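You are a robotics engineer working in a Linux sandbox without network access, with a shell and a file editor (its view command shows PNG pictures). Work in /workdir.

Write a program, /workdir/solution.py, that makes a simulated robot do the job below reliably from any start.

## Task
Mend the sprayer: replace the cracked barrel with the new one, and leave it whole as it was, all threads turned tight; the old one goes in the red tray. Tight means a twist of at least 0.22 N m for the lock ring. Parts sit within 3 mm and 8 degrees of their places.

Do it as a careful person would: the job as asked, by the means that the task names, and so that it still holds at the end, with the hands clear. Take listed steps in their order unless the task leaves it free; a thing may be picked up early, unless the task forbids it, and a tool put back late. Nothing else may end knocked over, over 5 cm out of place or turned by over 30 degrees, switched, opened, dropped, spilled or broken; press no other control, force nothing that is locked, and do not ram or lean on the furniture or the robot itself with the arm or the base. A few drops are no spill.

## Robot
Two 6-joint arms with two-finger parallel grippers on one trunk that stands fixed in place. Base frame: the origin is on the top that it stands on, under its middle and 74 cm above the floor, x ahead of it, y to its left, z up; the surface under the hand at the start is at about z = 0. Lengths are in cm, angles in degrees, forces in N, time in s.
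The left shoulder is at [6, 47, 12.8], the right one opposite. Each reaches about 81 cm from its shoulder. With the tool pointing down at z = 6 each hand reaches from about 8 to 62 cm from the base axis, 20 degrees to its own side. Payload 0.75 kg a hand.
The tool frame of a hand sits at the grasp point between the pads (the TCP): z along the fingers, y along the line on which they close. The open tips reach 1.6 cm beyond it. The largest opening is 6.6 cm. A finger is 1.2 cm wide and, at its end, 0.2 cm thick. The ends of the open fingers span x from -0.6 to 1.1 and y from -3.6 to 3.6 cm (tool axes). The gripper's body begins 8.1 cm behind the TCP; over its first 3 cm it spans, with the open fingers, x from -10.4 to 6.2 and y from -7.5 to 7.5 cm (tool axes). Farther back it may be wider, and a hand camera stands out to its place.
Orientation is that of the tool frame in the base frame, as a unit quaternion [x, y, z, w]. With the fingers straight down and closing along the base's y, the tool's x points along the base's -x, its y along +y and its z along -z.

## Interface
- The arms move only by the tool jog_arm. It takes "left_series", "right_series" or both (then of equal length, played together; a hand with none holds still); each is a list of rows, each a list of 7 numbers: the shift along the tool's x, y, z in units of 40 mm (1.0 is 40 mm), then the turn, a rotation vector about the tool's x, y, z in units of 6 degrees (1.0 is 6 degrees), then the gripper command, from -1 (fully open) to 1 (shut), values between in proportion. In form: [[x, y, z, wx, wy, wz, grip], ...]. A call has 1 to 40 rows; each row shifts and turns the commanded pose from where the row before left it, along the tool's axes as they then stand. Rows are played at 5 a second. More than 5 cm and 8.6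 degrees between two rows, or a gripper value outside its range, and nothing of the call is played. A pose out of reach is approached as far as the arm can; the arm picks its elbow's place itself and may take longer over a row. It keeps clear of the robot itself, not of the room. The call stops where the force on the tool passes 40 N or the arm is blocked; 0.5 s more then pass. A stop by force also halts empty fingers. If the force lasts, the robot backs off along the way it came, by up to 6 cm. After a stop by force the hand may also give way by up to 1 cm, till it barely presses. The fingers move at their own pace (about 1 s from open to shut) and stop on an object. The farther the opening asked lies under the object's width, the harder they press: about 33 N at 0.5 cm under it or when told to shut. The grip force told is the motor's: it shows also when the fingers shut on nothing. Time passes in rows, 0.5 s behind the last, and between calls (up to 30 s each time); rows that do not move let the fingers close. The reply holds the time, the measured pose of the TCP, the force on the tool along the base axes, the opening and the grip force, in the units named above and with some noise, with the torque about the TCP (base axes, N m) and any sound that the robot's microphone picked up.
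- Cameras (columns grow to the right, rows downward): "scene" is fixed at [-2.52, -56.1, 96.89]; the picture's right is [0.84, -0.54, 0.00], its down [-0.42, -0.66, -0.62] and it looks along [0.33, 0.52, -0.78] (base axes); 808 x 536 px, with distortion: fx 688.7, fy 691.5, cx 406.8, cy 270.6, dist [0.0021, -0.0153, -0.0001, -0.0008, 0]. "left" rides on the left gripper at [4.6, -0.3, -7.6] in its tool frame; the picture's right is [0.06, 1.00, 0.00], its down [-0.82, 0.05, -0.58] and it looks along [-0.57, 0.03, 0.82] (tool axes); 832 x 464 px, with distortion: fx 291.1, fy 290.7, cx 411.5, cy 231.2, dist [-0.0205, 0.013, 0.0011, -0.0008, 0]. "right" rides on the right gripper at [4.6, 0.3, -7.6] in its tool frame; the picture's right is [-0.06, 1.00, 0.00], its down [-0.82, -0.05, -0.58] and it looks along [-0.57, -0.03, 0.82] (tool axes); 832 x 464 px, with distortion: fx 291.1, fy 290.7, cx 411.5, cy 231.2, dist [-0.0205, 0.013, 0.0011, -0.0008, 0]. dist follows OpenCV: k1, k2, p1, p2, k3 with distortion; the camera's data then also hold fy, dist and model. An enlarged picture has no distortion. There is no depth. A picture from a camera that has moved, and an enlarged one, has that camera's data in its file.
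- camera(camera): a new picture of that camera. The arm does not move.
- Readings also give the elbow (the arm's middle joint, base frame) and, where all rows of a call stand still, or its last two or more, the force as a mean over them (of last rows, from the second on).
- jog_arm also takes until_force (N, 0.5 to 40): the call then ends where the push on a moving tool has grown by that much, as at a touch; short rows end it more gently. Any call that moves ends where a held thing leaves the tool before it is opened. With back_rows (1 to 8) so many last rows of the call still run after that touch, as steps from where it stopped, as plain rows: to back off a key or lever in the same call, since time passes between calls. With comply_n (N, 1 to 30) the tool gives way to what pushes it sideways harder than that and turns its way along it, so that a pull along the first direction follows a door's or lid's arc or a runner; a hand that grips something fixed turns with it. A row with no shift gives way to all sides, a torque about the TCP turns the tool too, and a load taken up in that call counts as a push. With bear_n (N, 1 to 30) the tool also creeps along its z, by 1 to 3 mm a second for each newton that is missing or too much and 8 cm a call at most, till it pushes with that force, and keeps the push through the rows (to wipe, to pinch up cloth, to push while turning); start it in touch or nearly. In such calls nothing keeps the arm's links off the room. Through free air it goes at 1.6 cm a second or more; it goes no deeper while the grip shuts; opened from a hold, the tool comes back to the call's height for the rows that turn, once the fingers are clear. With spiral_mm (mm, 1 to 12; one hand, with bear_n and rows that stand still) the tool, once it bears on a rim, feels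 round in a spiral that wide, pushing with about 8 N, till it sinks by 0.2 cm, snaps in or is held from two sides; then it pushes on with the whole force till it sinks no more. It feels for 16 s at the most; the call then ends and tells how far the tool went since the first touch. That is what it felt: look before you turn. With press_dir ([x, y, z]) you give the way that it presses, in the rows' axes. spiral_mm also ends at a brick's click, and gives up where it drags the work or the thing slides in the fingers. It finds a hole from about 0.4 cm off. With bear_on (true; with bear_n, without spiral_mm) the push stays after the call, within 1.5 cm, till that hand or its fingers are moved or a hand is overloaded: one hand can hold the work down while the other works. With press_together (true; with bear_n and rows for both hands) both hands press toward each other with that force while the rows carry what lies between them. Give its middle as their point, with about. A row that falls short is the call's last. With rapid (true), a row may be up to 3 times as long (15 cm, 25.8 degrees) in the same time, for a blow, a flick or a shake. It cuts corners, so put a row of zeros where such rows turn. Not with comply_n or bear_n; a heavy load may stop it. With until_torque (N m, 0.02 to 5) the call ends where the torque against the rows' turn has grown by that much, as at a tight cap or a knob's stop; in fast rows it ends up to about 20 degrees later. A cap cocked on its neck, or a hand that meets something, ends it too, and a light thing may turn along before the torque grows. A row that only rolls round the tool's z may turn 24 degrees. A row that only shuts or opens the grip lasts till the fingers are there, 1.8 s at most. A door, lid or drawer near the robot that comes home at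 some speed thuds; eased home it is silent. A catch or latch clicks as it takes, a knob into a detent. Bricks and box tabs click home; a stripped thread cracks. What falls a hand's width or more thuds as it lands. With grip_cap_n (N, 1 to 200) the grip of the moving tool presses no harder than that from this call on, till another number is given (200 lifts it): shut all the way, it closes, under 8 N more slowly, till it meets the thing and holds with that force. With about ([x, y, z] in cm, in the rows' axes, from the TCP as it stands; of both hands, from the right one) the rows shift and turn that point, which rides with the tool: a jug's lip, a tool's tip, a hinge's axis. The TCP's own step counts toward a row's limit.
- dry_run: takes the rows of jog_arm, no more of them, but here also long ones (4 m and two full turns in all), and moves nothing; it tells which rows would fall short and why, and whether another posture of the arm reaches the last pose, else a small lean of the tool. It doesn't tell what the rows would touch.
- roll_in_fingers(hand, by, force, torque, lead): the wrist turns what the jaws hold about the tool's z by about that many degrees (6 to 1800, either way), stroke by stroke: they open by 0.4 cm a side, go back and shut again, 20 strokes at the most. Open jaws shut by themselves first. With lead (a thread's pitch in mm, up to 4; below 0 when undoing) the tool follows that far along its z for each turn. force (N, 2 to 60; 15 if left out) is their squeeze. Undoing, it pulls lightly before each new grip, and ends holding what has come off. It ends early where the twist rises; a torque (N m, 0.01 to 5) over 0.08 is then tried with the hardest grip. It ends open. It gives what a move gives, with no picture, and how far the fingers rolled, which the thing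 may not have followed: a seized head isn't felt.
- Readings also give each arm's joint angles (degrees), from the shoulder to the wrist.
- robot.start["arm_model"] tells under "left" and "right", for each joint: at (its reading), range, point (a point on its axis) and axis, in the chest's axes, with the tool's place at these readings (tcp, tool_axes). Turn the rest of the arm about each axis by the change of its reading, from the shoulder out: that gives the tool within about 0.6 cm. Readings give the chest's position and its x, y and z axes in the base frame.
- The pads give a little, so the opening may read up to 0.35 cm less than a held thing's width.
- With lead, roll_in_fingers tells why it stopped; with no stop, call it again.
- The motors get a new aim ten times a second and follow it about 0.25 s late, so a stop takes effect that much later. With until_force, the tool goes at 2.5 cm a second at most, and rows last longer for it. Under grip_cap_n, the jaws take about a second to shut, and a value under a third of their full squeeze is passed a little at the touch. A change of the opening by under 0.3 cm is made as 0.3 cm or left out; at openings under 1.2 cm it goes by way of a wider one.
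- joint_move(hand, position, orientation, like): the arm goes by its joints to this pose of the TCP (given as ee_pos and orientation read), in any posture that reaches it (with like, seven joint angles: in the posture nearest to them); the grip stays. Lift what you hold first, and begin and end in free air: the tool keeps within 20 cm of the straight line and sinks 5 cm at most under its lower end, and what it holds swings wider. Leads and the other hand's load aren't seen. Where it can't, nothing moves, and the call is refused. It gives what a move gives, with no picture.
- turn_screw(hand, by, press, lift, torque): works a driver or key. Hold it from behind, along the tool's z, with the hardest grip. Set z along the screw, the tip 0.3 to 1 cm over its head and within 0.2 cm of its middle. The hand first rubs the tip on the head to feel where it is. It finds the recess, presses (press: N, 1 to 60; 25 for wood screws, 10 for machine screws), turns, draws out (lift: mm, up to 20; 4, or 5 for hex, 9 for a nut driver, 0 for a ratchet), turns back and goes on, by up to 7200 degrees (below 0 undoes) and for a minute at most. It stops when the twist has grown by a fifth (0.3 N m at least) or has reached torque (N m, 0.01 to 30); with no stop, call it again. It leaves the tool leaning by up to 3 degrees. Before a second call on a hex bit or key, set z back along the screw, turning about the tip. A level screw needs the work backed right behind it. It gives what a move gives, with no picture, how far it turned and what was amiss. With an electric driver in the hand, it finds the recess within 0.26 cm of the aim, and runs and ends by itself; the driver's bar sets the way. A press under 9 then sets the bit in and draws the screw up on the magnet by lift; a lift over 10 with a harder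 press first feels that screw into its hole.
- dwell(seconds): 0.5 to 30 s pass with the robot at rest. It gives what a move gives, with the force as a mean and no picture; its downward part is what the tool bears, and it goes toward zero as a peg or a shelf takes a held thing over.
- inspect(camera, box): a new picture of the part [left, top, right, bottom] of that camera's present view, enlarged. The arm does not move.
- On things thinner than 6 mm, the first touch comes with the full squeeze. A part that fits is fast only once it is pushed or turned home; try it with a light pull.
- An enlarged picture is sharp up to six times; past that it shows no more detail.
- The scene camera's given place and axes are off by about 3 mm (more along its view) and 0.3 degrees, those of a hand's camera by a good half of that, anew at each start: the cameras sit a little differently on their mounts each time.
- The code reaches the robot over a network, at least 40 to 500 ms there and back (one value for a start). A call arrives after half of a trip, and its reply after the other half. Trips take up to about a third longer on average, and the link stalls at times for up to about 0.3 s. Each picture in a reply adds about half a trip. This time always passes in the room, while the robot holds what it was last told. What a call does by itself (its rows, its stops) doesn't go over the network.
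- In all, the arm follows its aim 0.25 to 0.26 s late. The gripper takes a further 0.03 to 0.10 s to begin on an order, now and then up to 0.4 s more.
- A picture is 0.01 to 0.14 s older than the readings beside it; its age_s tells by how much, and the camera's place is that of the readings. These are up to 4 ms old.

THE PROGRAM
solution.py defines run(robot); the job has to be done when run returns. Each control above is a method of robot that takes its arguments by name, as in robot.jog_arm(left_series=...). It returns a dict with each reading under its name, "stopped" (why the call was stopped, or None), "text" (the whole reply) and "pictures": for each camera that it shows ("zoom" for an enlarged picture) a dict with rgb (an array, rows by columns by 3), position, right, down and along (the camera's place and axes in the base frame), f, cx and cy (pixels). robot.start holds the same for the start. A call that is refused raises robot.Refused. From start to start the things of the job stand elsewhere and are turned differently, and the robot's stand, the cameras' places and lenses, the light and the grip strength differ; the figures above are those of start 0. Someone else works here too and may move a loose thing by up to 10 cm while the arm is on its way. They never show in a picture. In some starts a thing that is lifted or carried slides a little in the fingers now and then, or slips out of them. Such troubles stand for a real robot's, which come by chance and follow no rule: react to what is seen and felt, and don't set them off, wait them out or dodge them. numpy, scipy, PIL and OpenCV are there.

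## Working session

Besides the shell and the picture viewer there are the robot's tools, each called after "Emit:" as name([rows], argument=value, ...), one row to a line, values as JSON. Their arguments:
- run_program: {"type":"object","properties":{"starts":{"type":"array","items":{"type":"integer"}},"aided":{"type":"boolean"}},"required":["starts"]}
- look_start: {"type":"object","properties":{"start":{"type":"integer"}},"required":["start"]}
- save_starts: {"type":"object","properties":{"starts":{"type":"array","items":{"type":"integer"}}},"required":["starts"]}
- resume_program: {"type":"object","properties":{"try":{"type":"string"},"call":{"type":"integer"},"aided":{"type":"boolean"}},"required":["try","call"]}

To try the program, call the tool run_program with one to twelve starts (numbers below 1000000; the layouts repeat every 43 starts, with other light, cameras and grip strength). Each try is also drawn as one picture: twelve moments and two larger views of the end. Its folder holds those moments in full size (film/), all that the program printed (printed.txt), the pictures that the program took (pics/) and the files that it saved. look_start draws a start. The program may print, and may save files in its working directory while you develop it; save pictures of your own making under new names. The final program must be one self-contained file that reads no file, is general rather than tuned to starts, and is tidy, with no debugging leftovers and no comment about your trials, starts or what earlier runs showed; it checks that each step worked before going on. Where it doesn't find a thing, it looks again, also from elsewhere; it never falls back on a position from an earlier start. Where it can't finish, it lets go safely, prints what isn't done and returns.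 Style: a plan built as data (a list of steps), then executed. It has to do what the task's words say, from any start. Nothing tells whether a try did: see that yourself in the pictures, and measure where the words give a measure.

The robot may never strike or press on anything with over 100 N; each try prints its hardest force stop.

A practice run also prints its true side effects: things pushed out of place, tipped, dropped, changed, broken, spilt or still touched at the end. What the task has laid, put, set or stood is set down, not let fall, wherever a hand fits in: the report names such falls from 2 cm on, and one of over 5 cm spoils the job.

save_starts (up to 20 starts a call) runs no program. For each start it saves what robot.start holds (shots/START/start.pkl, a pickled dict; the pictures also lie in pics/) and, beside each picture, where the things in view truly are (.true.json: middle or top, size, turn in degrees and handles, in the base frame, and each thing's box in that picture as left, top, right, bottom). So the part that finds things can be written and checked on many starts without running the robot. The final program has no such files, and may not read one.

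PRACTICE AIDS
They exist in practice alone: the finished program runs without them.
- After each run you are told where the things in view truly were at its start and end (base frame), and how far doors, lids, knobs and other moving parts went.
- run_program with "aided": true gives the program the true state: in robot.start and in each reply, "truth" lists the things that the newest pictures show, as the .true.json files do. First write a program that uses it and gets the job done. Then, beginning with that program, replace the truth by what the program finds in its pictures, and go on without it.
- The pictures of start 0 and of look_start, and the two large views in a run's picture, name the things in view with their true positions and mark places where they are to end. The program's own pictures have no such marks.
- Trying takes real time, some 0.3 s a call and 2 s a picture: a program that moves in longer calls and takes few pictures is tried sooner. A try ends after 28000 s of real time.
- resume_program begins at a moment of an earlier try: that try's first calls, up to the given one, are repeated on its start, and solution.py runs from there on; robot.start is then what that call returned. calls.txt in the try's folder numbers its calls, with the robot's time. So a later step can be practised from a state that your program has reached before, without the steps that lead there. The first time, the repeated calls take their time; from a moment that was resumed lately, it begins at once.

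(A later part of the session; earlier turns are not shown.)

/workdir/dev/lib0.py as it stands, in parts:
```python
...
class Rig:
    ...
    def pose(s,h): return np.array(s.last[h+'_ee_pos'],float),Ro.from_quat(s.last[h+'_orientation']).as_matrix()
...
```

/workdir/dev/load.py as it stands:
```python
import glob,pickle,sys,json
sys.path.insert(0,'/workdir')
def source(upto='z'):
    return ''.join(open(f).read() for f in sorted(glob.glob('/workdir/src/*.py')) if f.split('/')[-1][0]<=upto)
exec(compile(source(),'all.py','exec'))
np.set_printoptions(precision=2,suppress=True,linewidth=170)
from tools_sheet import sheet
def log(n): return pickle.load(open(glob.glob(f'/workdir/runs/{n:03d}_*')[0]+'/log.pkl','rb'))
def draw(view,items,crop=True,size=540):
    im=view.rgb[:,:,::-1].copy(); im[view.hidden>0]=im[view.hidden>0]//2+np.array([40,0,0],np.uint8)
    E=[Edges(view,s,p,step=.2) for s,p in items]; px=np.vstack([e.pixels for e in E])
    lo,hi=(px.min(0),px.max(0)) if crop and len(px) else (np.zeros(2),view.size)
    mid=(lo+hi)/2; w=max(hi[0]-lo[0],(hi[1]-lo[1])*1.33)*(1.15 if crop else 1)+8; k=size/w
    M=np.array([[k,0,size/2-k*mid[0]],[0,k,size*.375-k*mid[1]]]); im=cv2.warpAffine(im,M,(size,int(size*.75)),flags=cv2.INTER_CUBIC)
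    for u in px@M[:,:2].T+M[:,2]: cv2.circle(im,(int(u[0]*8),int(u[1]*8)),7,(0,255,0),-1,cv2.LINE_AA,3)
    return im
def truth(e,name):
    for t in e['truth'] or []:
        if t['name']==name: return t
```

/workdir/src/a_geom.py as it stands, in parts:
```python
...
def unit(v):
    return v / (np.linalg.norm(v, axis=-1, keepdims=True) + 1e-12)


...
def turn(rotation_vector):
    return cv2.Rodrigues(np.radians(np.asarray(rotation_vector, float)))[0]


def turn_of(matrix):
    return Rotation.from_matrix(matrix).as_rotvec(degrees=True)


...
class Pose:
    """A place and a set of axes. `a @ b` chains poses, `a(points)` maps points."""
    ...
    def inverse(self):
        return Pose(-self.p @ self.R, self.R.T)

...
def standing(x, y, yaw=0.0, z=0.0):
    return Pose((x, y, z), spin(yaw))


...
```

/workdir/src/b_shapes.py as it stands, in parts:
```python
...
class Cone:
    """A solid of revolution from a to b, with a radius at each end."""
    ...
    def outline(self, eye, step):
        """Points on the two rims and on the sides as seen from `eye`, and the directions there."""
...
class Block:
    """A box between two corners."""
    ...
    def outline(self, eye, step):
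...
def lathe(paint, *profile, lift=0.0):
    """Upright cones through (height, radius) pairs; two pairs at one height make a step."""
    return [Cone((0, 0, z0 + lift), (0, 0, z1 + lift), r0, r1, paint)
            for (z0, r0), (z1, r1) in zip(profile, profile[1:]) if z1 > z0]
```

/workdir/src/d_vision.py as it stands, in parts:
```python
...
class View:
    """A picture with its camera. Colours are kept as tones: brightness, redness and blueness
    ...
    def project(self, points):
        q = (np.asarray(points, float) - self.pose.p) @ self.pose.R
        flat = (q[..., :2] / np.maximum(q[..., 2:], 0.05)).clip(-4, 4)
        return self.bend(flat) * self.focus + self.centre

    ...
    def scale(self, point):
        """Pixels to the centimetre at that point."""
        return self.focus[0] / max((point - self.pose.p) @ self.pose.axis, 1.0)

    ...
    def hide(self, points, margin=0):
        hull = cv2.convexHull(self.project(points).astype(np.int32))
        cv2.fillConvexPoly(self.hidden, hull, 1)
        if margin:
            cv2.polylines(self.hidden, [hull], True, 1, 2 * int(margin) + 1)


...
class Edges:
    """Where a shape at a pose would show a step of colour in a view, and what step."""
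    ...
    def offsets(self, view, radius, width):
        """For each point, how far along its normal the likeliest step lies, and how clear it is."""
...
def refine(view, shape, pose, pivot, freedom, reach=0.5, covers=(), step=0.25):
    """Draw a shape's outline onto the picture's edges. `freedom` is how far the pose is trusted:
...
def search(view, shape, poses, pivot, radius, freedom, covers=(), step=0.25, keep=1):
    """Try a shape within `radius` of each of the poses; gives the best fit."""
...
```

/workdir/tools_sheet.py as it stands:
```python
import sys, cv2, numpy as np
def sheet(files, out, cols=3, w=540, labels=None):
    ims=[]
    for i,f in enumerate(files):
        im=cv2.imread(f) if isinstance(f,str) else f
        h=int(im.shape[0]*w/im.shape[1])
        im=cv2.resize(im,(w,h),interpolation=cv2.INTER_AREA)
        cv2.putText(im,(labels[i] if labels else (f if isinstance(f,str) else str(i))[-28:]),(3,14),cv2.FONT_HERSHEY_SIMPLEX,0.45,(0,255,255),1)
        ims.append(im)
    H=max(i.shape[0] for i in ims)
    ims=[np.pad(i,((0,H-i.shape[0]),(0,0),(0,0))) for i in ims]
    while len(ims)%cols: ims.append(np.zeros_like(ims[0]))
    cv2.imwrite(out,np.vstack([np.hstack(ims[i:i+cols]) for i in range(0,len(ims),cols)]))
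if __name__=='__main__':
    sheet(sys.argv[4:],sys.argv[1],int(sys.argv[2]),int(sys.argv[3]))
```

View /workdir/tmp/a.png

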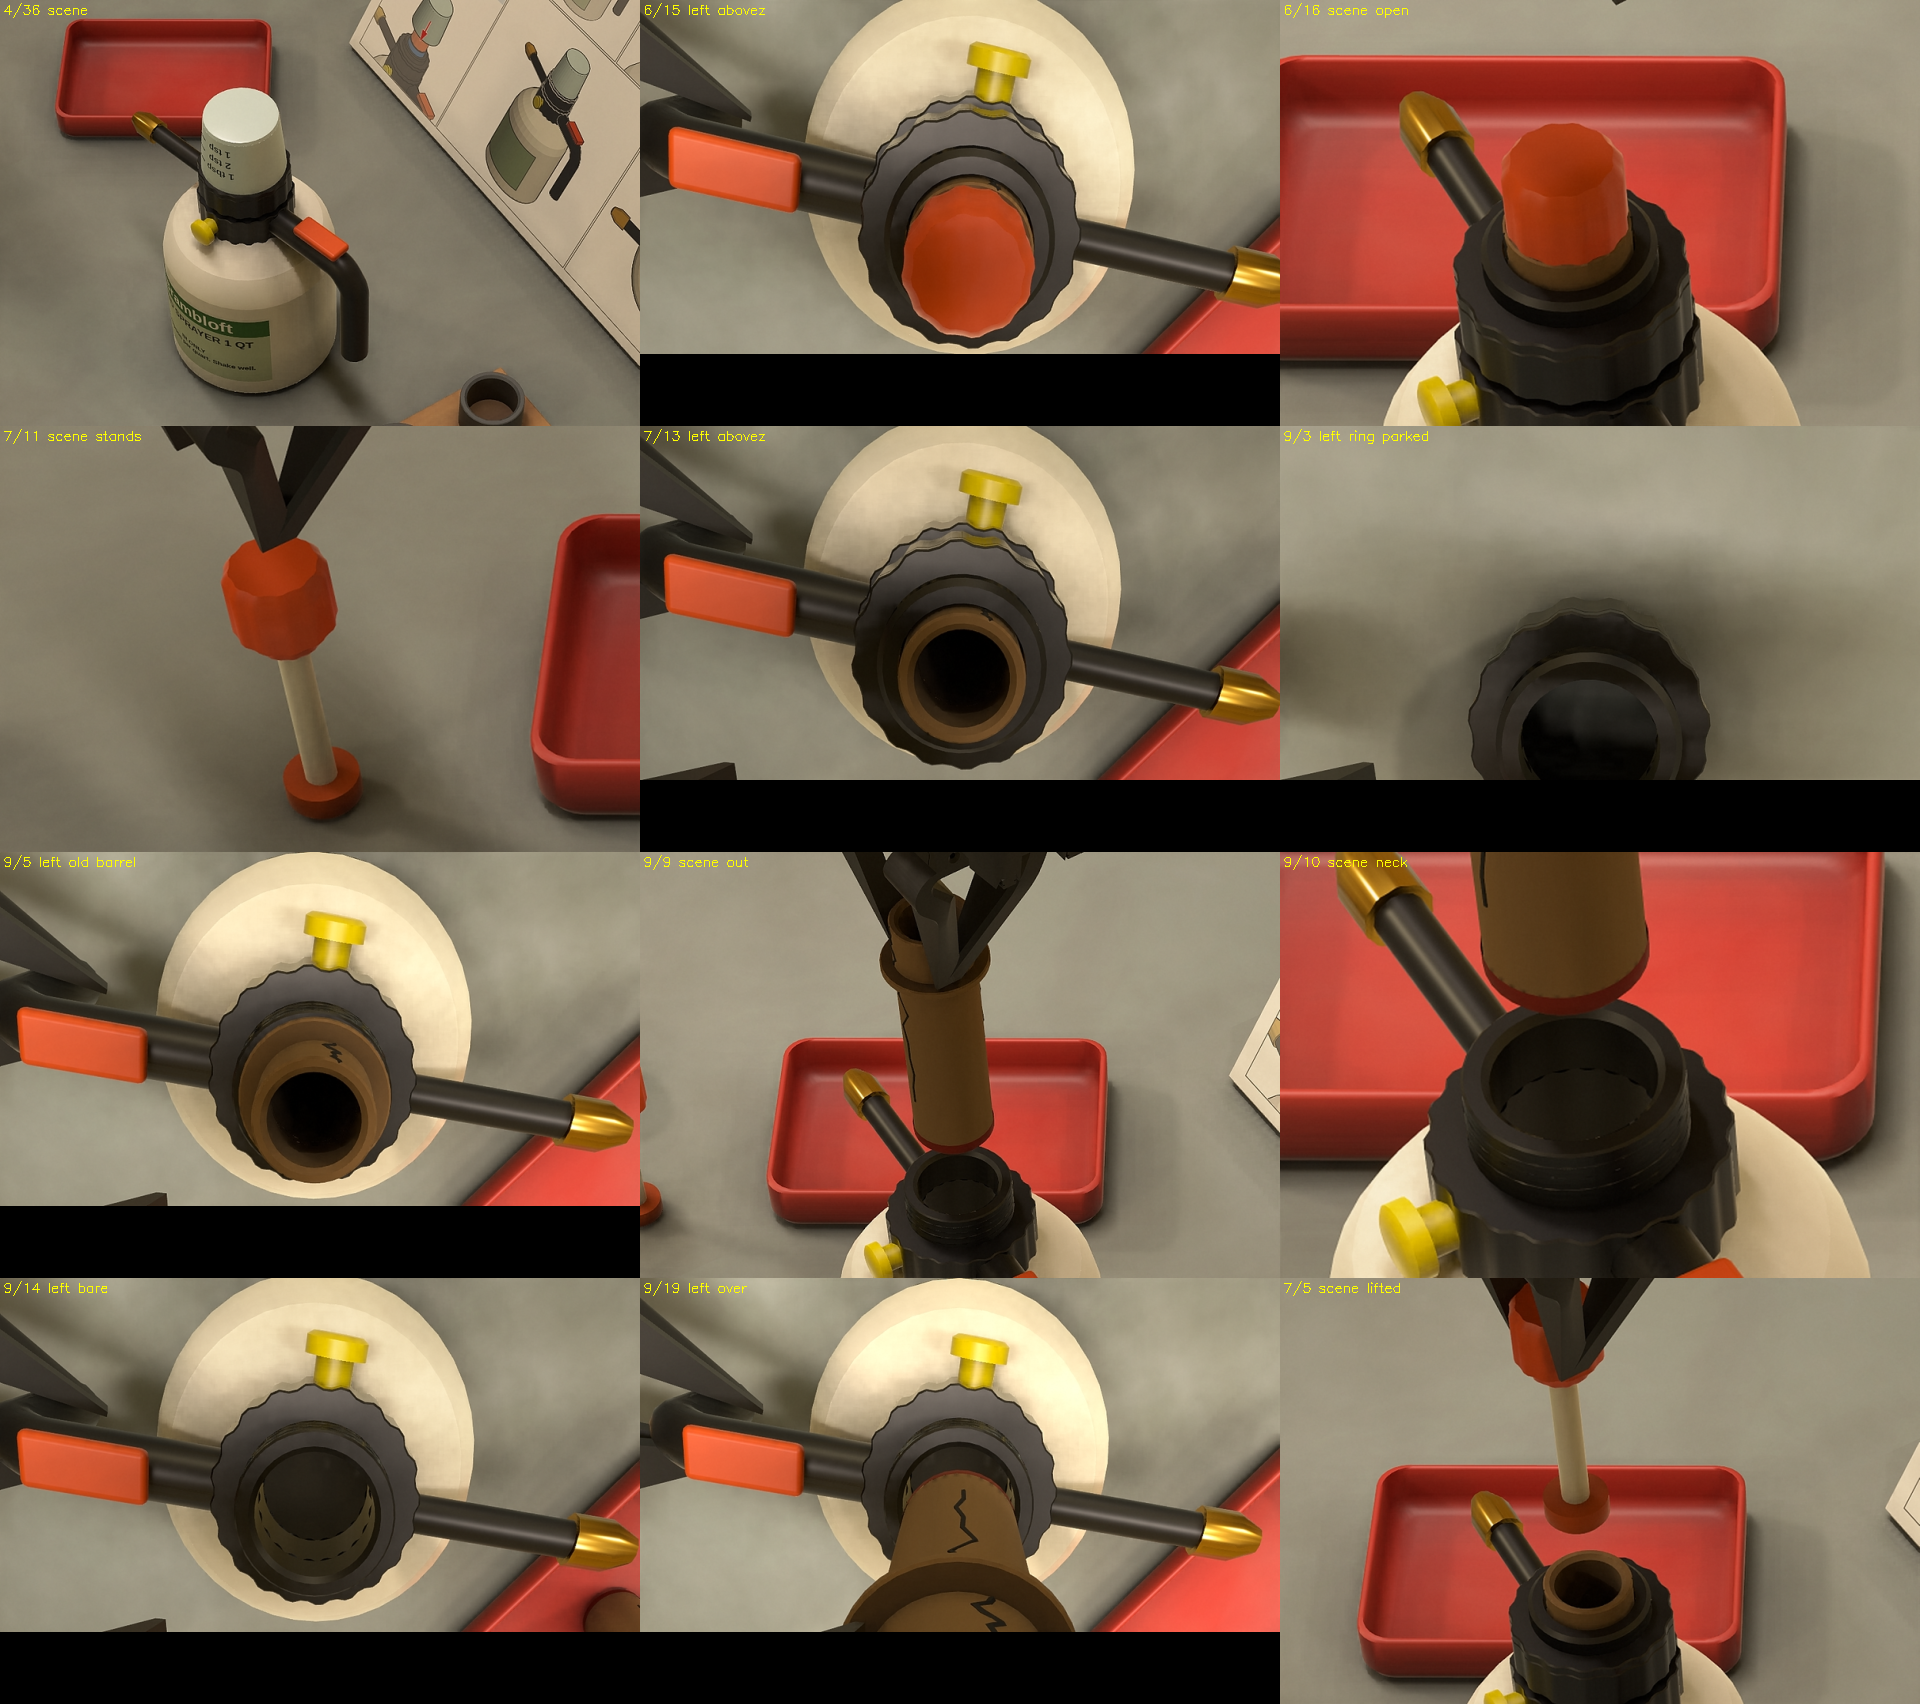

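```bash
cd /workdir && cat > dev/tune.py <<'E'
from load import *
import time
D=dict(foot=.4,fr=5.15,s0=9.4,s1r=4.9,s2r=4.0,s3r=2.6,c0=12.4,c1=14.4,cr=2.8,nr=2.05,
 hz=13.4,hr=.82,hx1=7.6,hx=8.95,hz2=12.1,hb=5.8,t0=4.7,t1=7.9,tw=.7,tz0=14.2,tz1=14.85,lr=.5,l1=-7.6,l2=-8.7,br=.72,bt=.3,
 vz=13.4,vr=.45,v1=-3.5,v2=-4.0,vR=.78, cupR=2.48,cupr=2.1, rr=2.68,rz=1.9,rc=2.0, pr=1.0,pz=.7,rod=.42,k0=7.,kr=1.33,k1=8.7,kt=1.15,
 bR=1.4,red=.3,f0=8.5,f1=8.8,fR=1.95,bn=1.4,bore=1.05,lz=13.4)
def make(D):
    g=type('d',(),D)
    body=(lathe('black',(0,g.fr),(g.foot,g.fr))+lathe("cream",(g.foot,5.3),(g.s0,5.3),(10.6,g.s1r),(11.6,g.s2r),(12.4,g.s3r))+lathe("black",(g.c0,g.cr),(g.c1,g.cr),(g.c1,g.nr),(15.8,g.nr))+[
    Cone((2.6,0,g.hz),(g.hx1,0,g.hz),g.hr,g.hr,"black"),Cone((g.hx1,0,g.hz-.1),(g.hx-.1,0,g.hz2),g.hr,g.hr,"black"),Cone((g.hx,0,g.hb),(g.hx,0,g.hz2),g.hr,g.hr,"black"),
    Block((g.t0,-g.tw,g.tz0),(g.t1,g.tw,g.tz1),"orange"),Cone((-2.6,0,g.lz),(g.l1,0,g.lz),g.lr,g.lr,"black"),Cone((g.l1,0,g.lz),(g.l2,0,g.lz),g.br,g.br,"brass"),Cone((g.l2,0,g.lz),(-9.75,0,g.lz),g.br,g.bt,"brass"),
    Cone((0,-2.7,g.vz),(0,g.v1,g.vz),g.vr,g.vr,"yellow"),Cone((0,g.v1,g.vz),(0,g.v2,g.vz),g.vR,g.vR,"yellow")])
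    cup=lambda l=0:lathe("frosted",(0,g.cupR),(4.1,g.cupr),lift=l)
    ring=lambda l=0:lathe("black",(0,g.rr),(g.rz,g.rr),(g.rz,g.rc),(2.6,g.rc),lift=l)
    pl=lambda l=0:lathe("orange",(0,g.pr),(g.pz,g.pr),lift=l)+lathe("steel",(g.pz,g.rod),(g.k0,g.rod),lift=l)+lathe("orange",(g.k0,g.kr),(g.k1,g.kr),(9,g.kt),lift=l)
    bar=lambda p,l=0:lathe("red",(0,g.bR),(g.red,g.bR),lift=l)+lathe(p,(g.red,g.bR),(g.f0,g.bR),(g.f0,g.fR),(g.f1,g.fR),(g.f1,g.bn),(10.6,g.bn),lift=l)+lathe('black',(10.6,g.bore),(10.62,g.bore),lift=l)
    return {'cup':body+ring(14.6)+cup(16.5),'pl':body+ring(14.6)+bar('brown',7.3)+pl(10.9),'ring':body+ring(14.6)+bar('brown',7.3),'bar':body+bar('brown',7.3),'bare':body,
      'P':pl(),'R':ring(),'C':cup(),'B':bar('blue'),'O':bar('brown')}
L={n:log(n) for n in(4,5,6,7,8,9)}
poses=pickle.load(open('/workdir/tmp/poses004.pkl','rb'))
names={'P':'pump plunger','R':'lock ring','C':'dosing cup','B':'barrel','O':'cracked barrel'}
cases=[(4,i,'cup') for i in(0,1,2,3,4,5,6,8,10,12,14,16,18,20,22,24,26,28,32,33,34,35,36,37)]+[(5,0,'cup'),(6,1,'cup'),(6,2,'cup'),(6,3,'cup'),(6,14,'pl'),(6,15,'pl'),(6,16,'pl'),(7,1,'pl'),(7,12,'ring'),(7,13,'ring'),(7,5,'ring'),(9,5,'bar'),(9,6,'bar'),(9,14,'bare'),(9,15,'bare'),(9,16,'bare'),(9,10,'bare'),
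 (7,11,'P'),(7,10,'P'),(7,8,'P'),(7,5,'P'),(7,6,'P'),(7,7,'P'),(9,2,'R'),(9,3,'R'),(9,1,'R'),(6,13,'C'),(6,12,'C'),(6,9,'C'),(6,10,'C'),(9,9,'O'),(9,8,'O'),(9,18,'O'),(9,11,'O'),(9,13,'O')]+[(4,i,'B') for i in(32,33,34,35,36,37,22,24,26,28)]
def guess(e,s):
    if s in names:
        t=truth(e,names[s]) or (dict(centre=[23.5,-10.9,5.3],foot_top_z=[0]) if s=='B' else None)
        if t is None: return None
        return standing(*t['centre'][:2],0,t['foot_top_z'][0])
    t=truth(e,'hand sprayer') or dict(centre=[31.4,7.7,0],yaw=-76)
    return standing(*t['centre'][:2],t['yaw'])@Pose((-.12,0,0))
def handfix(e):
    if e['cam']=='scene': return None
    p=vec(*e['state'][e['cam']+'_ee_pos']); z=Rotation.from_quat(e['state'][e['cam']+'_orientation']).as_matrix()[:,2]
    R=turn(z*(-3.7 if e['cam']=='left' else 0)); return Pose(p-R@p,R)
def moved(sol,new,pts):
    if isinstance(sol,Block): return new.low+(pts-sol.low)/(sol.high-sol.low)*(new.high-new.low)
    q=sol.frame.inverse()(pts); t=q[:,2]/sol.height
    return new.frame(np.c_[unit(q[:,:2])*(new.ra+t*(new.rb-new.ra))[:,None],t*new.height])
def owner(shape,pts,eye):
    own=np.zeros(len(pts),int)
    for k,s in enumerate(shape):
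        o=s.outline(eye,.2)[0]; d=np.abs(pts[:,None]-o[None]).sum(2).min(1); own[d<1e-7]=k
    return own
if __name__=='__main__':
    S=make(D); V=[]
    for r,i,s in cases:
        e=L[r][i]; P=guess(e,s)
        if P is None: print('no truth',r,i,s); continue
        v=View(e['pic'],handfix(e)); piv=vec(0,0,13 if s not in names else 2 if s in'RC' else 5)
        fr=(.5,.4,1,2) if e['cam']=='scene' else (1,.6,3,4)
        f=search(v,S[s],[P],piv,1.5,(1,1,2,3)); f=refine(v,S[s],f.pose,piv,fr,.3)
        print(r,i,s,'%.2f %.2f'%(f.quality,f.share),f.pose(piv)-P(piv),turn_of(f.pose.R@P.R.T))
        if f.quality>.33: V.append([v,s,f.pose,piv,fr,(r,i)])
    keys=list(D); D0=dict(D)
    for it in range(5):
        S=make(D); Sp=[make({**D,k:D[k]+.01}) for k in keys]; H=np.eye(len(keys))/.3**2; b=np.array([D0[k]-D[k] for k in keys])/.3**2; qs=[]
        for c in V:
            v,s,P,piv,fr,_=c; f=refine(v,S[s],P,piv,fr,.2); c[2]=P=f.pose; qs.append(f.quality)
            E=Edges(v,S[s],P,step=.2); sc=v.scale(P(piv)); tight=max(1.2,.07*sc)
            off,clear=E.offsets(v,3*tight,max(1.5,.05*sc)); own=owner(S[s],E.points,P.inverse()(v.pose.p))
            J=[]
            for sp in Sp:
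                q=E.points.copy()
                for k in set(own): q[own==k]=moved(S[s][k],sp[s][k],E.points[own==k])
                J.append(((v.project(P(q))-E.pixels)*E.normals).sum(1)/.01)
            for e6 in np.eye(6):
                R=turn(.01*e6[3:]); m=P(piv); J.append(((v.project(m+.01*e6[:3]+(P(E.points)-m)@R.T)-E.pixels)*E.normals).sum(1)/.01)
            J=np.array(J).T; w=clear/(1+(off/(2*tight))**2)**2/(tight**2)*.5
            A=J.T@(w[:,None]*J); g=J.T@(w*off); n=len(keys); A[n:,n:]+=np.diag(1/vec(fr[0],fr[0],fr[1],fr[2],fr[2],fr[3])**2)
            K=A[:n,n:]@np.linalg.inv(A[n:,n:]); H+=A[:n,:n]-K@A[n:,:n]; b+=g[:n]-K@g[n:]
        d=np.linalg.solve(H,b); sd=np.sqrt(np.diag(np.linalg.inv(H)))
        for k,x in zip(keys,d): D[k]+=x
        print(it,np.mean(qs))
    print(' '.join(f'{k}={D[k]:.2f}({s:.2f})' for k,s in zip(keys,sd)))
    pickle.dump((D,[(c[5],c[1],c[2].p,c[2].R) for c in V]),open('/workdir/tmp/dims.pkl','wb'))
    S=make(D); sheet([draw(c[0],[(S[c[1]],c[2])],size=400) for c in V[::3]],'/workdir/tmp/a.png',5,400,[str(c[5]) for c in V[::3]])
E
cd dev && time python tune.py
```

```text
4 0 cup 0.86 1.00 [ 0.09 -0.22 -0.28] [ 0.04 -0.41 -0.1 ]
4 1 cup 0.85 1.00 [ 0.15 -0.13 -0.18] [-0.08 -0.59 -0.05]
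4 2 cup 0.93 0.50 [ 0.15 -0.08 -0.15] [-0.29  0.   -0.2 ]
4 3 cup 0.64 1.00 [ 0.03 -0.21 -0.28] [-0.29 -0.39 -0.3 ]
4 4 cup 0.00 0.00 [0. 0. 0.] [0. 0. 0.]
4 5 cup 0.94 0.50 [ 0.17 -0.07 -0.19] [-0.24  0.02 -0.25]
4 6 cup 0.64 1.00 [-0.04 -0.21 -0.23] [-0.16  0.05  0.08]
4 8 cup 0.88 1.00 [ 0.19 -0.17 -0.21] [ 0.16 -0.58 -0.09]
4 10 cup 0.85 0.92 [ 0.11 -0.08 -0.15] [-0.36 -0.29 -0.25]
4 12 cup 0.43 0.69 [ 0.05 -0.13 -0.23] [-0.1  -0.13  0.49]
4 14 cup 0.20 0.42 [-0.2   0.3  -0.25] [0.93 3.92 0.  ]
4 16 cup 0.85 1.00 [ 0.12 -0.17 -0.26] [-0.   -0.47 -0.1 ]
4 18 cup 0.85 1.00 [ 0.03 -0.18 -0.1 ] [-0.11 -0.68 -0.01]
4 20 cup 0.81 0.97 [ 0.   -0.14 -0.1 ] [-0.82 -0.61 -0.17]
4 22 cup 0.20 0.83 [ 0.79 -0.69 -0.04] [ 1.37 -0.39  0.23]
4 24 cup 0.58 0.80 [ 0.45  0.51 -0.85] [-1.5  -1.34  0.27]
4 26 cup 0.61 0.99 [ 0.36  0.34 -0.18] [-0.57 -0.51 -0.02]
4 28 cup 0.64 0.62 [-0.67  0.15 -0.37] [-1.2   0.62  0.53]
4 32 cup 0.00 0.00 [0. 0. 0.] [0. 0. 0.]
4 33 cup 0.89 0.16 [-0.44  0.07 -0.3 ] [-0.36 -0.03 -0.22]
4 34 cup 0.00 0.00 [0. 0. 0.] [0. 0. 0.]
4 35 cup 0.00 0.00 [0. 0. 0.] [0. 0. 0.]
4 36 cup 0.75 1.00 [-0.52 -0.02 -0.48] [-0.49  0.05  0.32]
4 37 cup 0.86 0.22 [-0.63 -0.02 -0.21] [-1.15 -0.07  0.45]
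5 0 cup 0.56 0.78 [-0.36  0.38 -0.58] [-2.19  0.73  0.59]
6 1 cup 0.83 1.00 [ 0.25 -0.17 -0.22] [ 0.41 -0.58 -0.75]
6 2 cup 0.78 1.00 [ 0.28 -0.15 -0.22] [ 0.43 -0.41 -0.67]
6 3 cup 0.75 1.00 [ 0.22 -0.18 -0.2 ] [ 0.36 -0.68 -0.61]
6 14 pl 0.86 1.00 [ 0.16 -0.2  -0.2 ] [ 0.03 -0.81 -0.84]
6 15 pl 0.84 0.91 [ 0.21 -0.18 -0.25] [-0.03 -0.63 -0.72]
6 16 pl 0.71 0.46 [-0.9  -0.79  0.28] [ 0.02  0.14 -0.04]
7 1 pl 0.74 1.00 [ 0.17 -0.14 -0.33] [ 0.19 -0.06 -0.59]
7 12 ring 0.76 1.00 [ 0.16 -0.13 -0.31] [-0.06 -0.32 -0.67]
7 13 ring 0.80 0.93 [ 0.18 -0.12 -0.25] [ 0.25 -0.66 -0.52]
7 5 ring 0.52 0.41 [-0.77 -0.6  -0.03] [ 0.54 -0.25  0.27]
9 5 bar 0.79 0.97 [ 0.29 -0.05 -0.23] [-0.33 -0.57 -0.15]
9 6 bar 0.58 0.45 [-0.57 -0.17 -0.34] [ 0.35 -0.52  0.39]
9 14 bare 0.81 0.93 [ 0.25 -0.11 -0.24] [-0.02 -0.46  0.01]
9 15 bare 0.82 1.00 [ 0.22 -0.13 -0.25] [ 0.05 -0.69 -0.12]
9 16 bare 0.80 0.89 [ 0.25 -0.07 -0.28] [ 0.25 -0.08  0.12]
9 10 bare 0.66 0.41 [-0.74 -0.54  0.08] [0.01 0.6  0.99]
7 11 P 0.91 1.00 [-1.14 -1.63  1.03] [ 1.82 -0.51 -0.01]
7 10 P 1.00 1.00 [ 0.01 -0.19  0.21] [-0.03 -0.86 -0.  ]
7 8 P 0.77 1.00 [-1.01 -1.18  0.55] [ 2.18 -1.26 -0.01]
7 5 P 0.46 0.97 [-0.78 -0.69  0.28] [ 1.15 -1.32  0.  ]
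7 6 P 0.93 1.00 [ 0.13 -0.24 -0.12] [-0.31 -1.81 -0.  ]
7 7 P 0.86 1.00 [ 0.05 -0.19  0.12] [ 0.79 -1.5  -0.  ]
9 2 R 0.72 1.00 [ 0.3  -0.15 -0.72] [ 0.29 -6.74  0.1 ]
9 3 R 0.86 0.71 [ 0.2  -0.11 -0.09] [-0.74 -8.08  0.07]
9 1 R 0.71 1.00 [ 0.21 -0.15 -0.16] [ 1.06  1.66 -0.  ]
6 13 C 1.00 1.00 [ 0.04 -0.05  0.08] [ 0.02 -2.42  0.  ]
6 12 C 1.00 1.00 [ 0.07 -0.02 -0.13] [ 0.41 -3.21 -0.  ]
6 9 C 0.99 1.00 [ 0.02 -0.15 -0.14] [ 0.34 -2.92 -0.  ]
6 10 C 0.84 0.62 [-0.53  0.07 -0.52] [-1.18  0.13 -0.01]
9 9 O 0.47 1.00 [-0.41  0.18 -0.55] [ 1.19 -0.8  -0.  ]
9 8 O 0.63 1.00 [-0.43 -0.29  0.22] [-0.61  2.67 -0.  ]
9 18 O 0.57 1.00 [-0.41 -0.29  0.18] [-0.26  2.05 -0.  ]
9 11 O 0.25 1.00 [-0.01 -0.3   0.17] [-1.9  -0.43 -0.  ]
9 13 O 0.43 1.00 [-0.45  0.19 -0.49] [ 2.61 -2.95  0.  ]
4 32 B 0.00 0.00 [0. 0. 0.] [0. 0. 0.]
4 33 B 0.00 0.00 [0. 0. 0.] [0. 0. 0.]
4 34 B 0.00 0.00 [0. 0. 0.] [0. 0. 0.]
4 35 B 0.00 0.00 [0. 0. 0.] [0. 0. 0.]
4 36 B 0.00 0.00 [0. 0. 0.] [0. 0. 0.]
4 37 B 0.72 1.00 [-0.57 -0.34  0.05] [ 0.37  0.09 -0.  ]
4 22 B 0.70 1.00 [ 0.62  0.04 -0.65] [-0.62 -0.86 -0.  ]
4 24 B 0.00 0.00 [0. 0. 0.] [0. 0. 0.]
4 26 B 0.00 0.00 [0. 0. 0.] [0. 0. 0.]
4 28 B 0.00 0.00 [0. 0. 0.] [0. 0. 0.]
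0 0.7645774029012128
1 0.805936931800167
2 0.8087979359016821
3 0.8098735329836475Traceback (most recent call last):
  File "/workdir/dev/tune.py", line 64, in <module>
    for k in set(own): q[own==k]=moved(S[s][k],sp[s][k],E.points[own==k])
                                               ~~~~~^^^
IndexError: list index out of range

real	0m41.450s
user	0m57.993s
sys	0m0.782s
```

View /workdir/tmp/a.png

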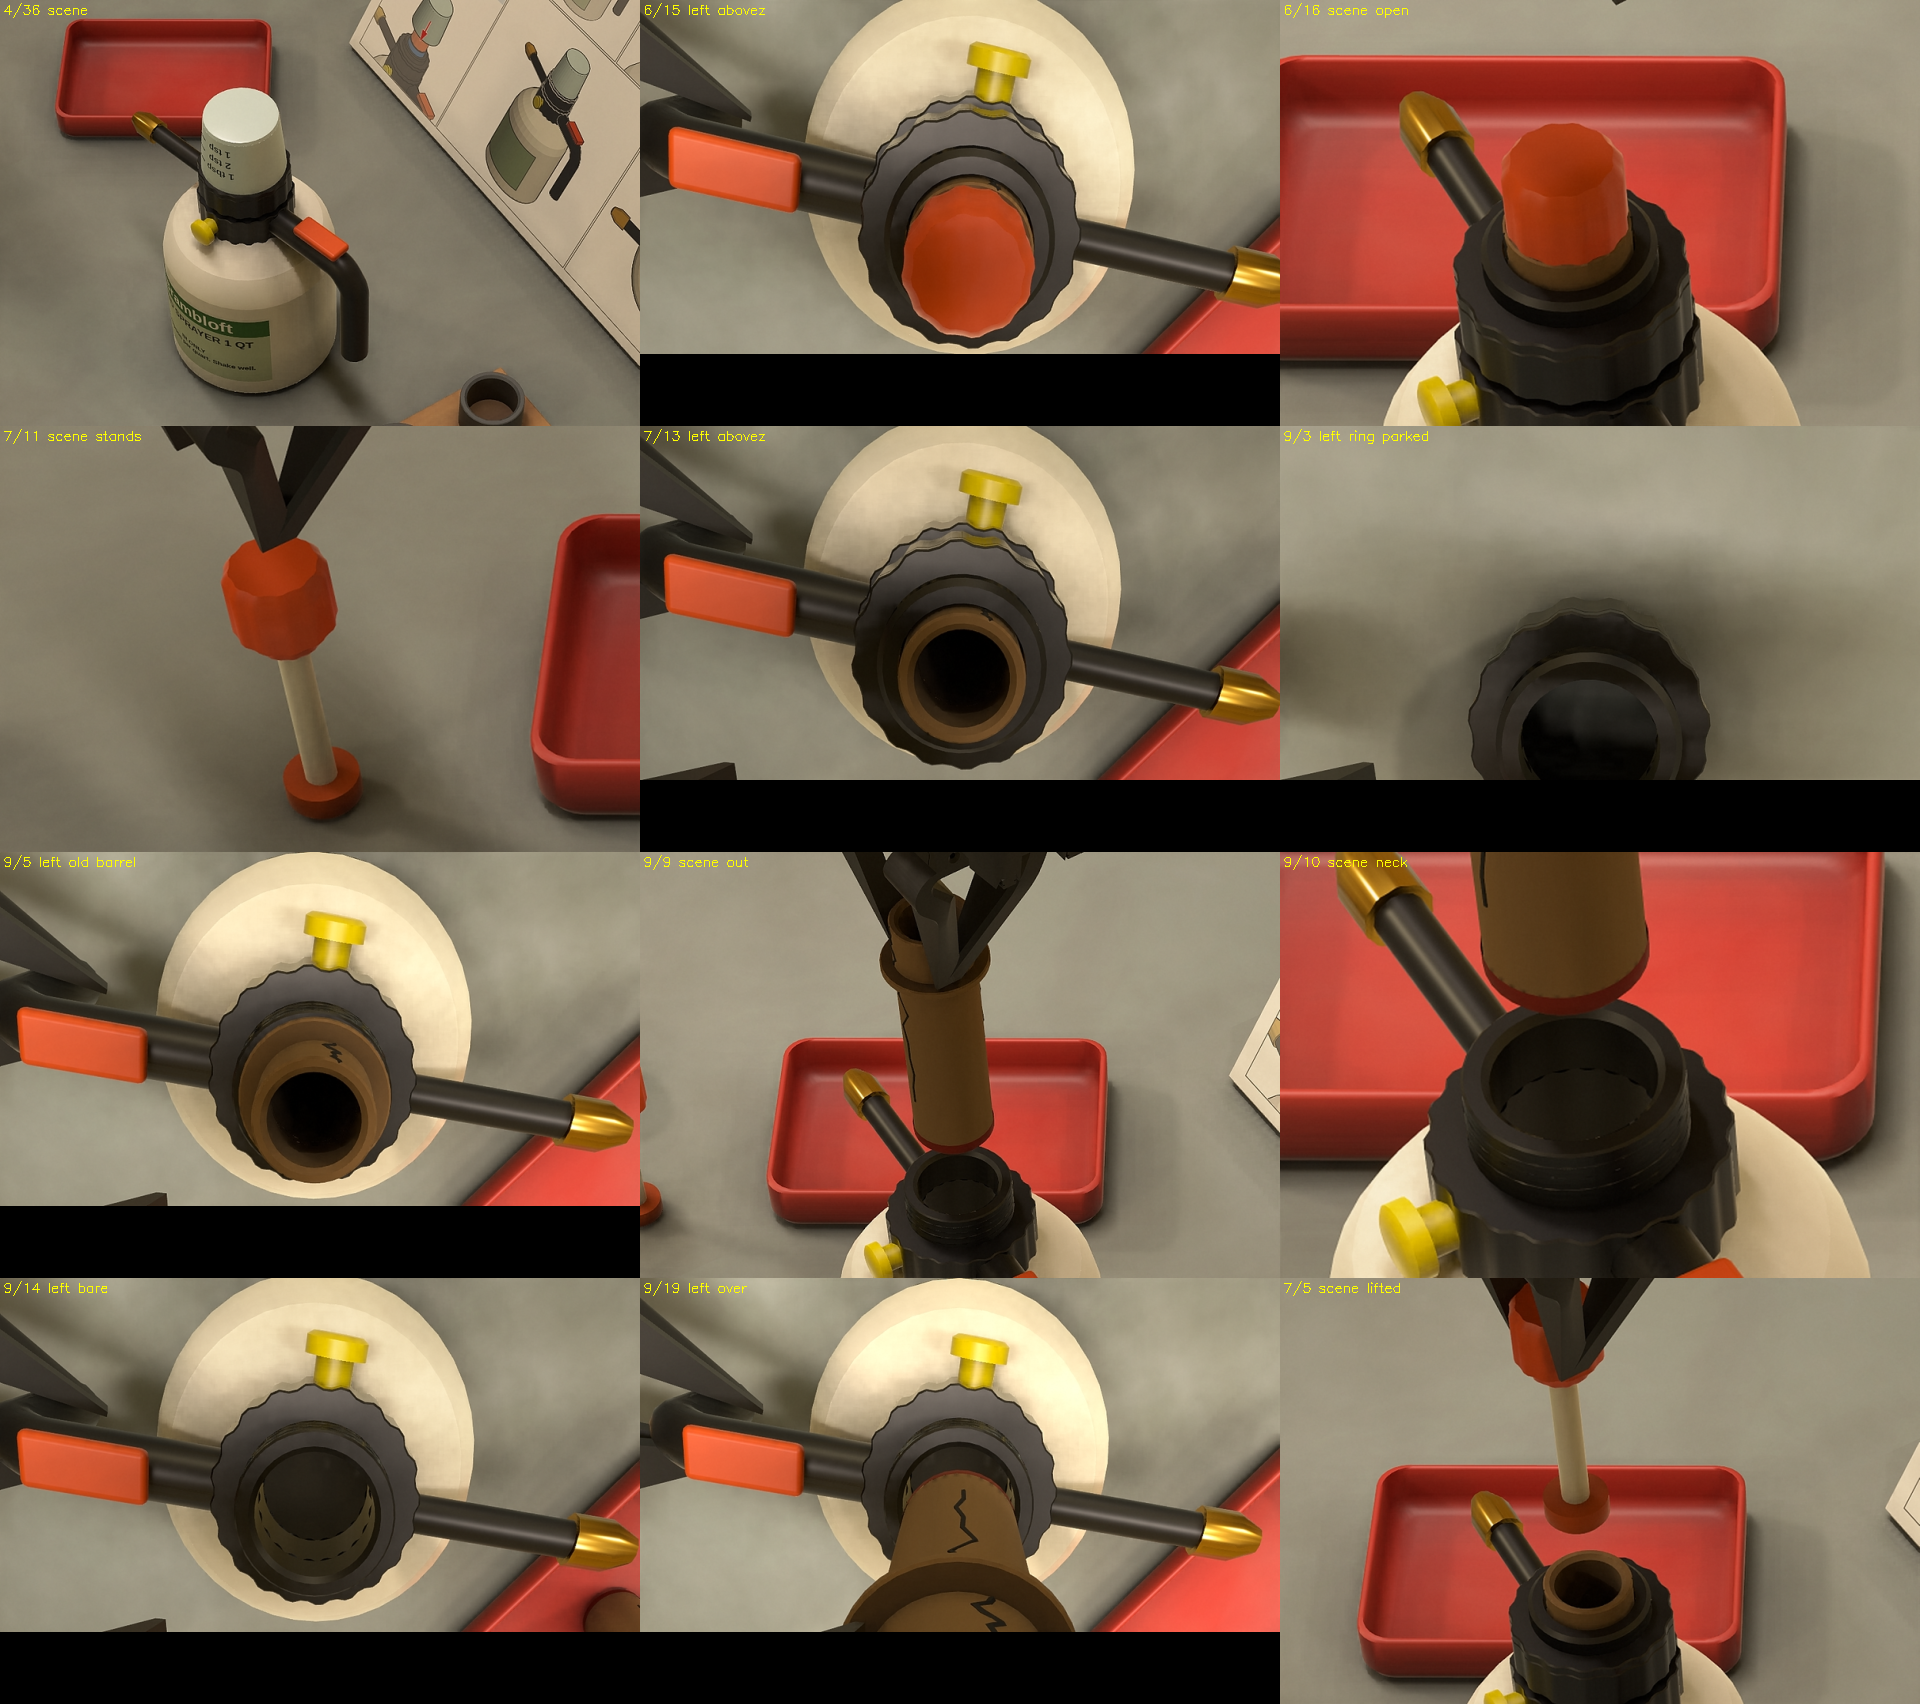

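```bash
cd /workdir/dev && cat > t3.py <<'E'
from load import *
FINGER=np.array([(0.75,0,1.65),(-0.6,0,1.65),(0.75,0.25,1.65),(2.1,0,-4.0),(-2.5,0,-4.0),(2.2,9,-4.0),(-2.5,9,-4.0)])
ims=[]
for n,i in [(6,1),(6,6),(7,2),(5,2),(5,0),(9,18)]:
    e=log(n)[i]; v=View(e['pic']); h=e['cam']; T=Pose(e['state'][h+'_ee_pos'],Rotation.from_quat(e['state'][h+'_orientation']).as_matrix()); w=e['state'][h+'_grip_width']
    for s in(1,-1): v.hide(T((FINGER+(0,w/2,0))*(1,s,1)),3)
    im=np.clip(v.rgb[:,:,::-1]*1.3,0,255).astype(np.uint8).copy(); cs,_=cv2.findContours(v.hidden,0,1); cv2.drawContours(im,cs,-1,(0,255,0),1); ims.append(im)
sheet(ims,'/workdir/tmp/a.png',2,832)
E
python t3.py
```

```text
(no output)
```

View /workdir/tmp/a.png

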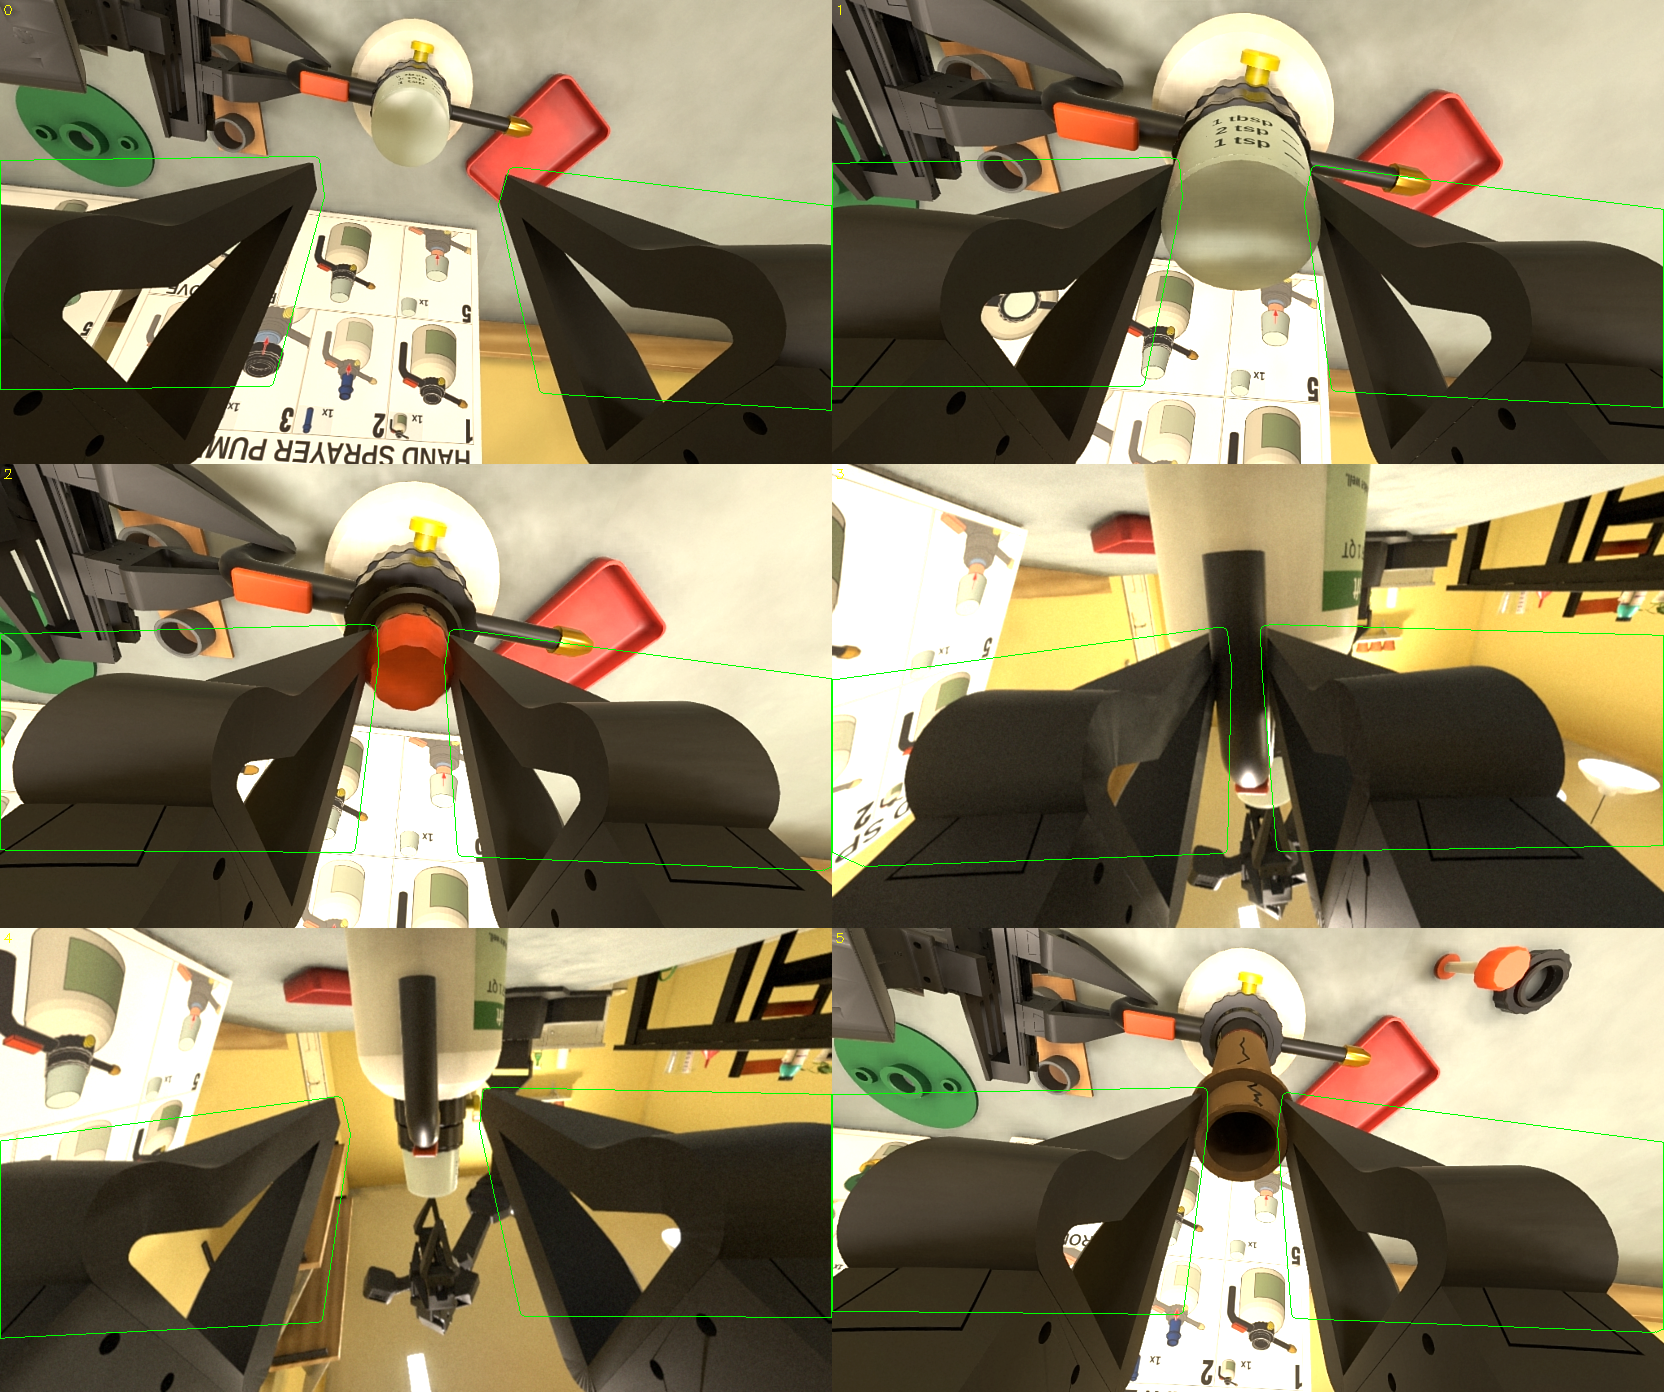

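```bash
cd /workdir/dev && cat > t3.py <<'E'
from load import *
FINGER=[np.array([(0.7,0,1.6),(-0.6,0,1.6),(0.7,0.2,1.6),(1.45,3.0,-3.6),(-2.0,0.4,-6.5),(-2.0,3.0,-6.5)]),
        np.array([(1.55,1.8,-3.8),(1.55,6.5,-3.8),(-2.0,1.8,-6.5),(-2.0,7.0,-6.5)])]
def fingers(v,e):
    h=e['cam']
    if h=='scene': return v
    T=Pose(e['state'][h+'_ee_pos'],Rotation.from_quat(e['state'][h+'_orientation']).as_matrix()); w=e['state'][h+'_grip_width']
    for F in FINGER:
        for s in(1,-1): v.hide(T((F+(0,w/2,0))*(1,s,1)),.012*v.focus[0])
    return v
if __name__=='__main__':
  ims=[]
  for n,i in [(6,1),(7,2),(5,2),(9,18)]:
    e=log(n)[i]; v=fingers(View(e['pic']),e)
    im=np.clip(v.rgb[:,:,::-1]*1.3,0,255).astype(np.uint8).copy(); cs,_=cv2.findContours(v.hidden,0,1); cv2.drawContours(im,cs,-1,(0,255,0),1); ims.append(im)
  sheet(ims,'/workdir/tmp/b.png',2,700)
E
python t3.py
sed -i 's/^from load import \*/from load import *\nfrom t3 import fingers/; s/v=View(e\[.pic.\],handfix(e));/v=fingers(View(e["pic"]),e); v.pose=(handfix(e) or Pose())@v.pose;/; s/        print(r,i,s,.*$//' tune.py
python - <<'E'
s=open('/workdir/dev/tune.py').read()
s=s.replace("for k,x in zip(keys,d): D[k]+=x","for k,x in zip(keys,d): D[k]+=x\n        D['k1']=min(D['k1'],8.9); D['red']=max(D['red'],.1); D['f1']=max(D['f1'],D['f0']+.1); D['foot']=max(D['foot'],.1)")
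open('/workdir/dev/tune.py','w').write(s)
E
time python tune.py
```

```text
0 0.7843216157837599
1 0.8296891135052343
2 0.8340326964399978
3 0.8308474261495848
4 0.8328459666216863
foot=0.67(0.04) fr=4.80(0.04) s0=9.39(0.02) s1r=5.03(0.00) s2r=3.88(0.01) s3r=2.66(0.05) c0=12.52(0.02) c1=14.37(0.03) cr=2.83(0.00) nr=2.13(0.03) hz=13.59(0.02) hr=0.79(0.00) hx1=7.65(0.02) hx=8.83(0.01) hz2=12.27(0.03) hb=5.99(0.03) t0=4.56(0.01) t1=7.86(0.01) tw=0.70(0.00) tz0=14.34(0.02) tz1=14.76(0.02) lr=0.51(0.00) l1=-7.60(0.01) l2=-8.89(0.02) br=0.64(0.00) bt=0.23(0.01) vz=13.48(0.02) vr=0.45(0.01) v1=-3.49(0.01) v2=-3.88(0.01) vR=0.72(0.01) cupR=2.51(0.00) cupr=2.19(0.01) rr=2.72(0.01) rz=1.78(0.02) rc=2.07(0.03) pr=1.06(0.01) pz=0.65(0.05) rod=0.47(0.01) k0=7.19(0.04) kr=1.43(0.01) k1=8.63(0.04) kt=1.28(0.01) bR=1.44(0.01) red=0.34(0.04) f0=8.76(0.03) f1=8.86(0.03) fR=1.96(0.01) bn=1.53(0.01) bore=1.08(0.01) lz=13.58(0.02)
real	0m40.404s
user	0m58.998s
sys	0m0.663s
```

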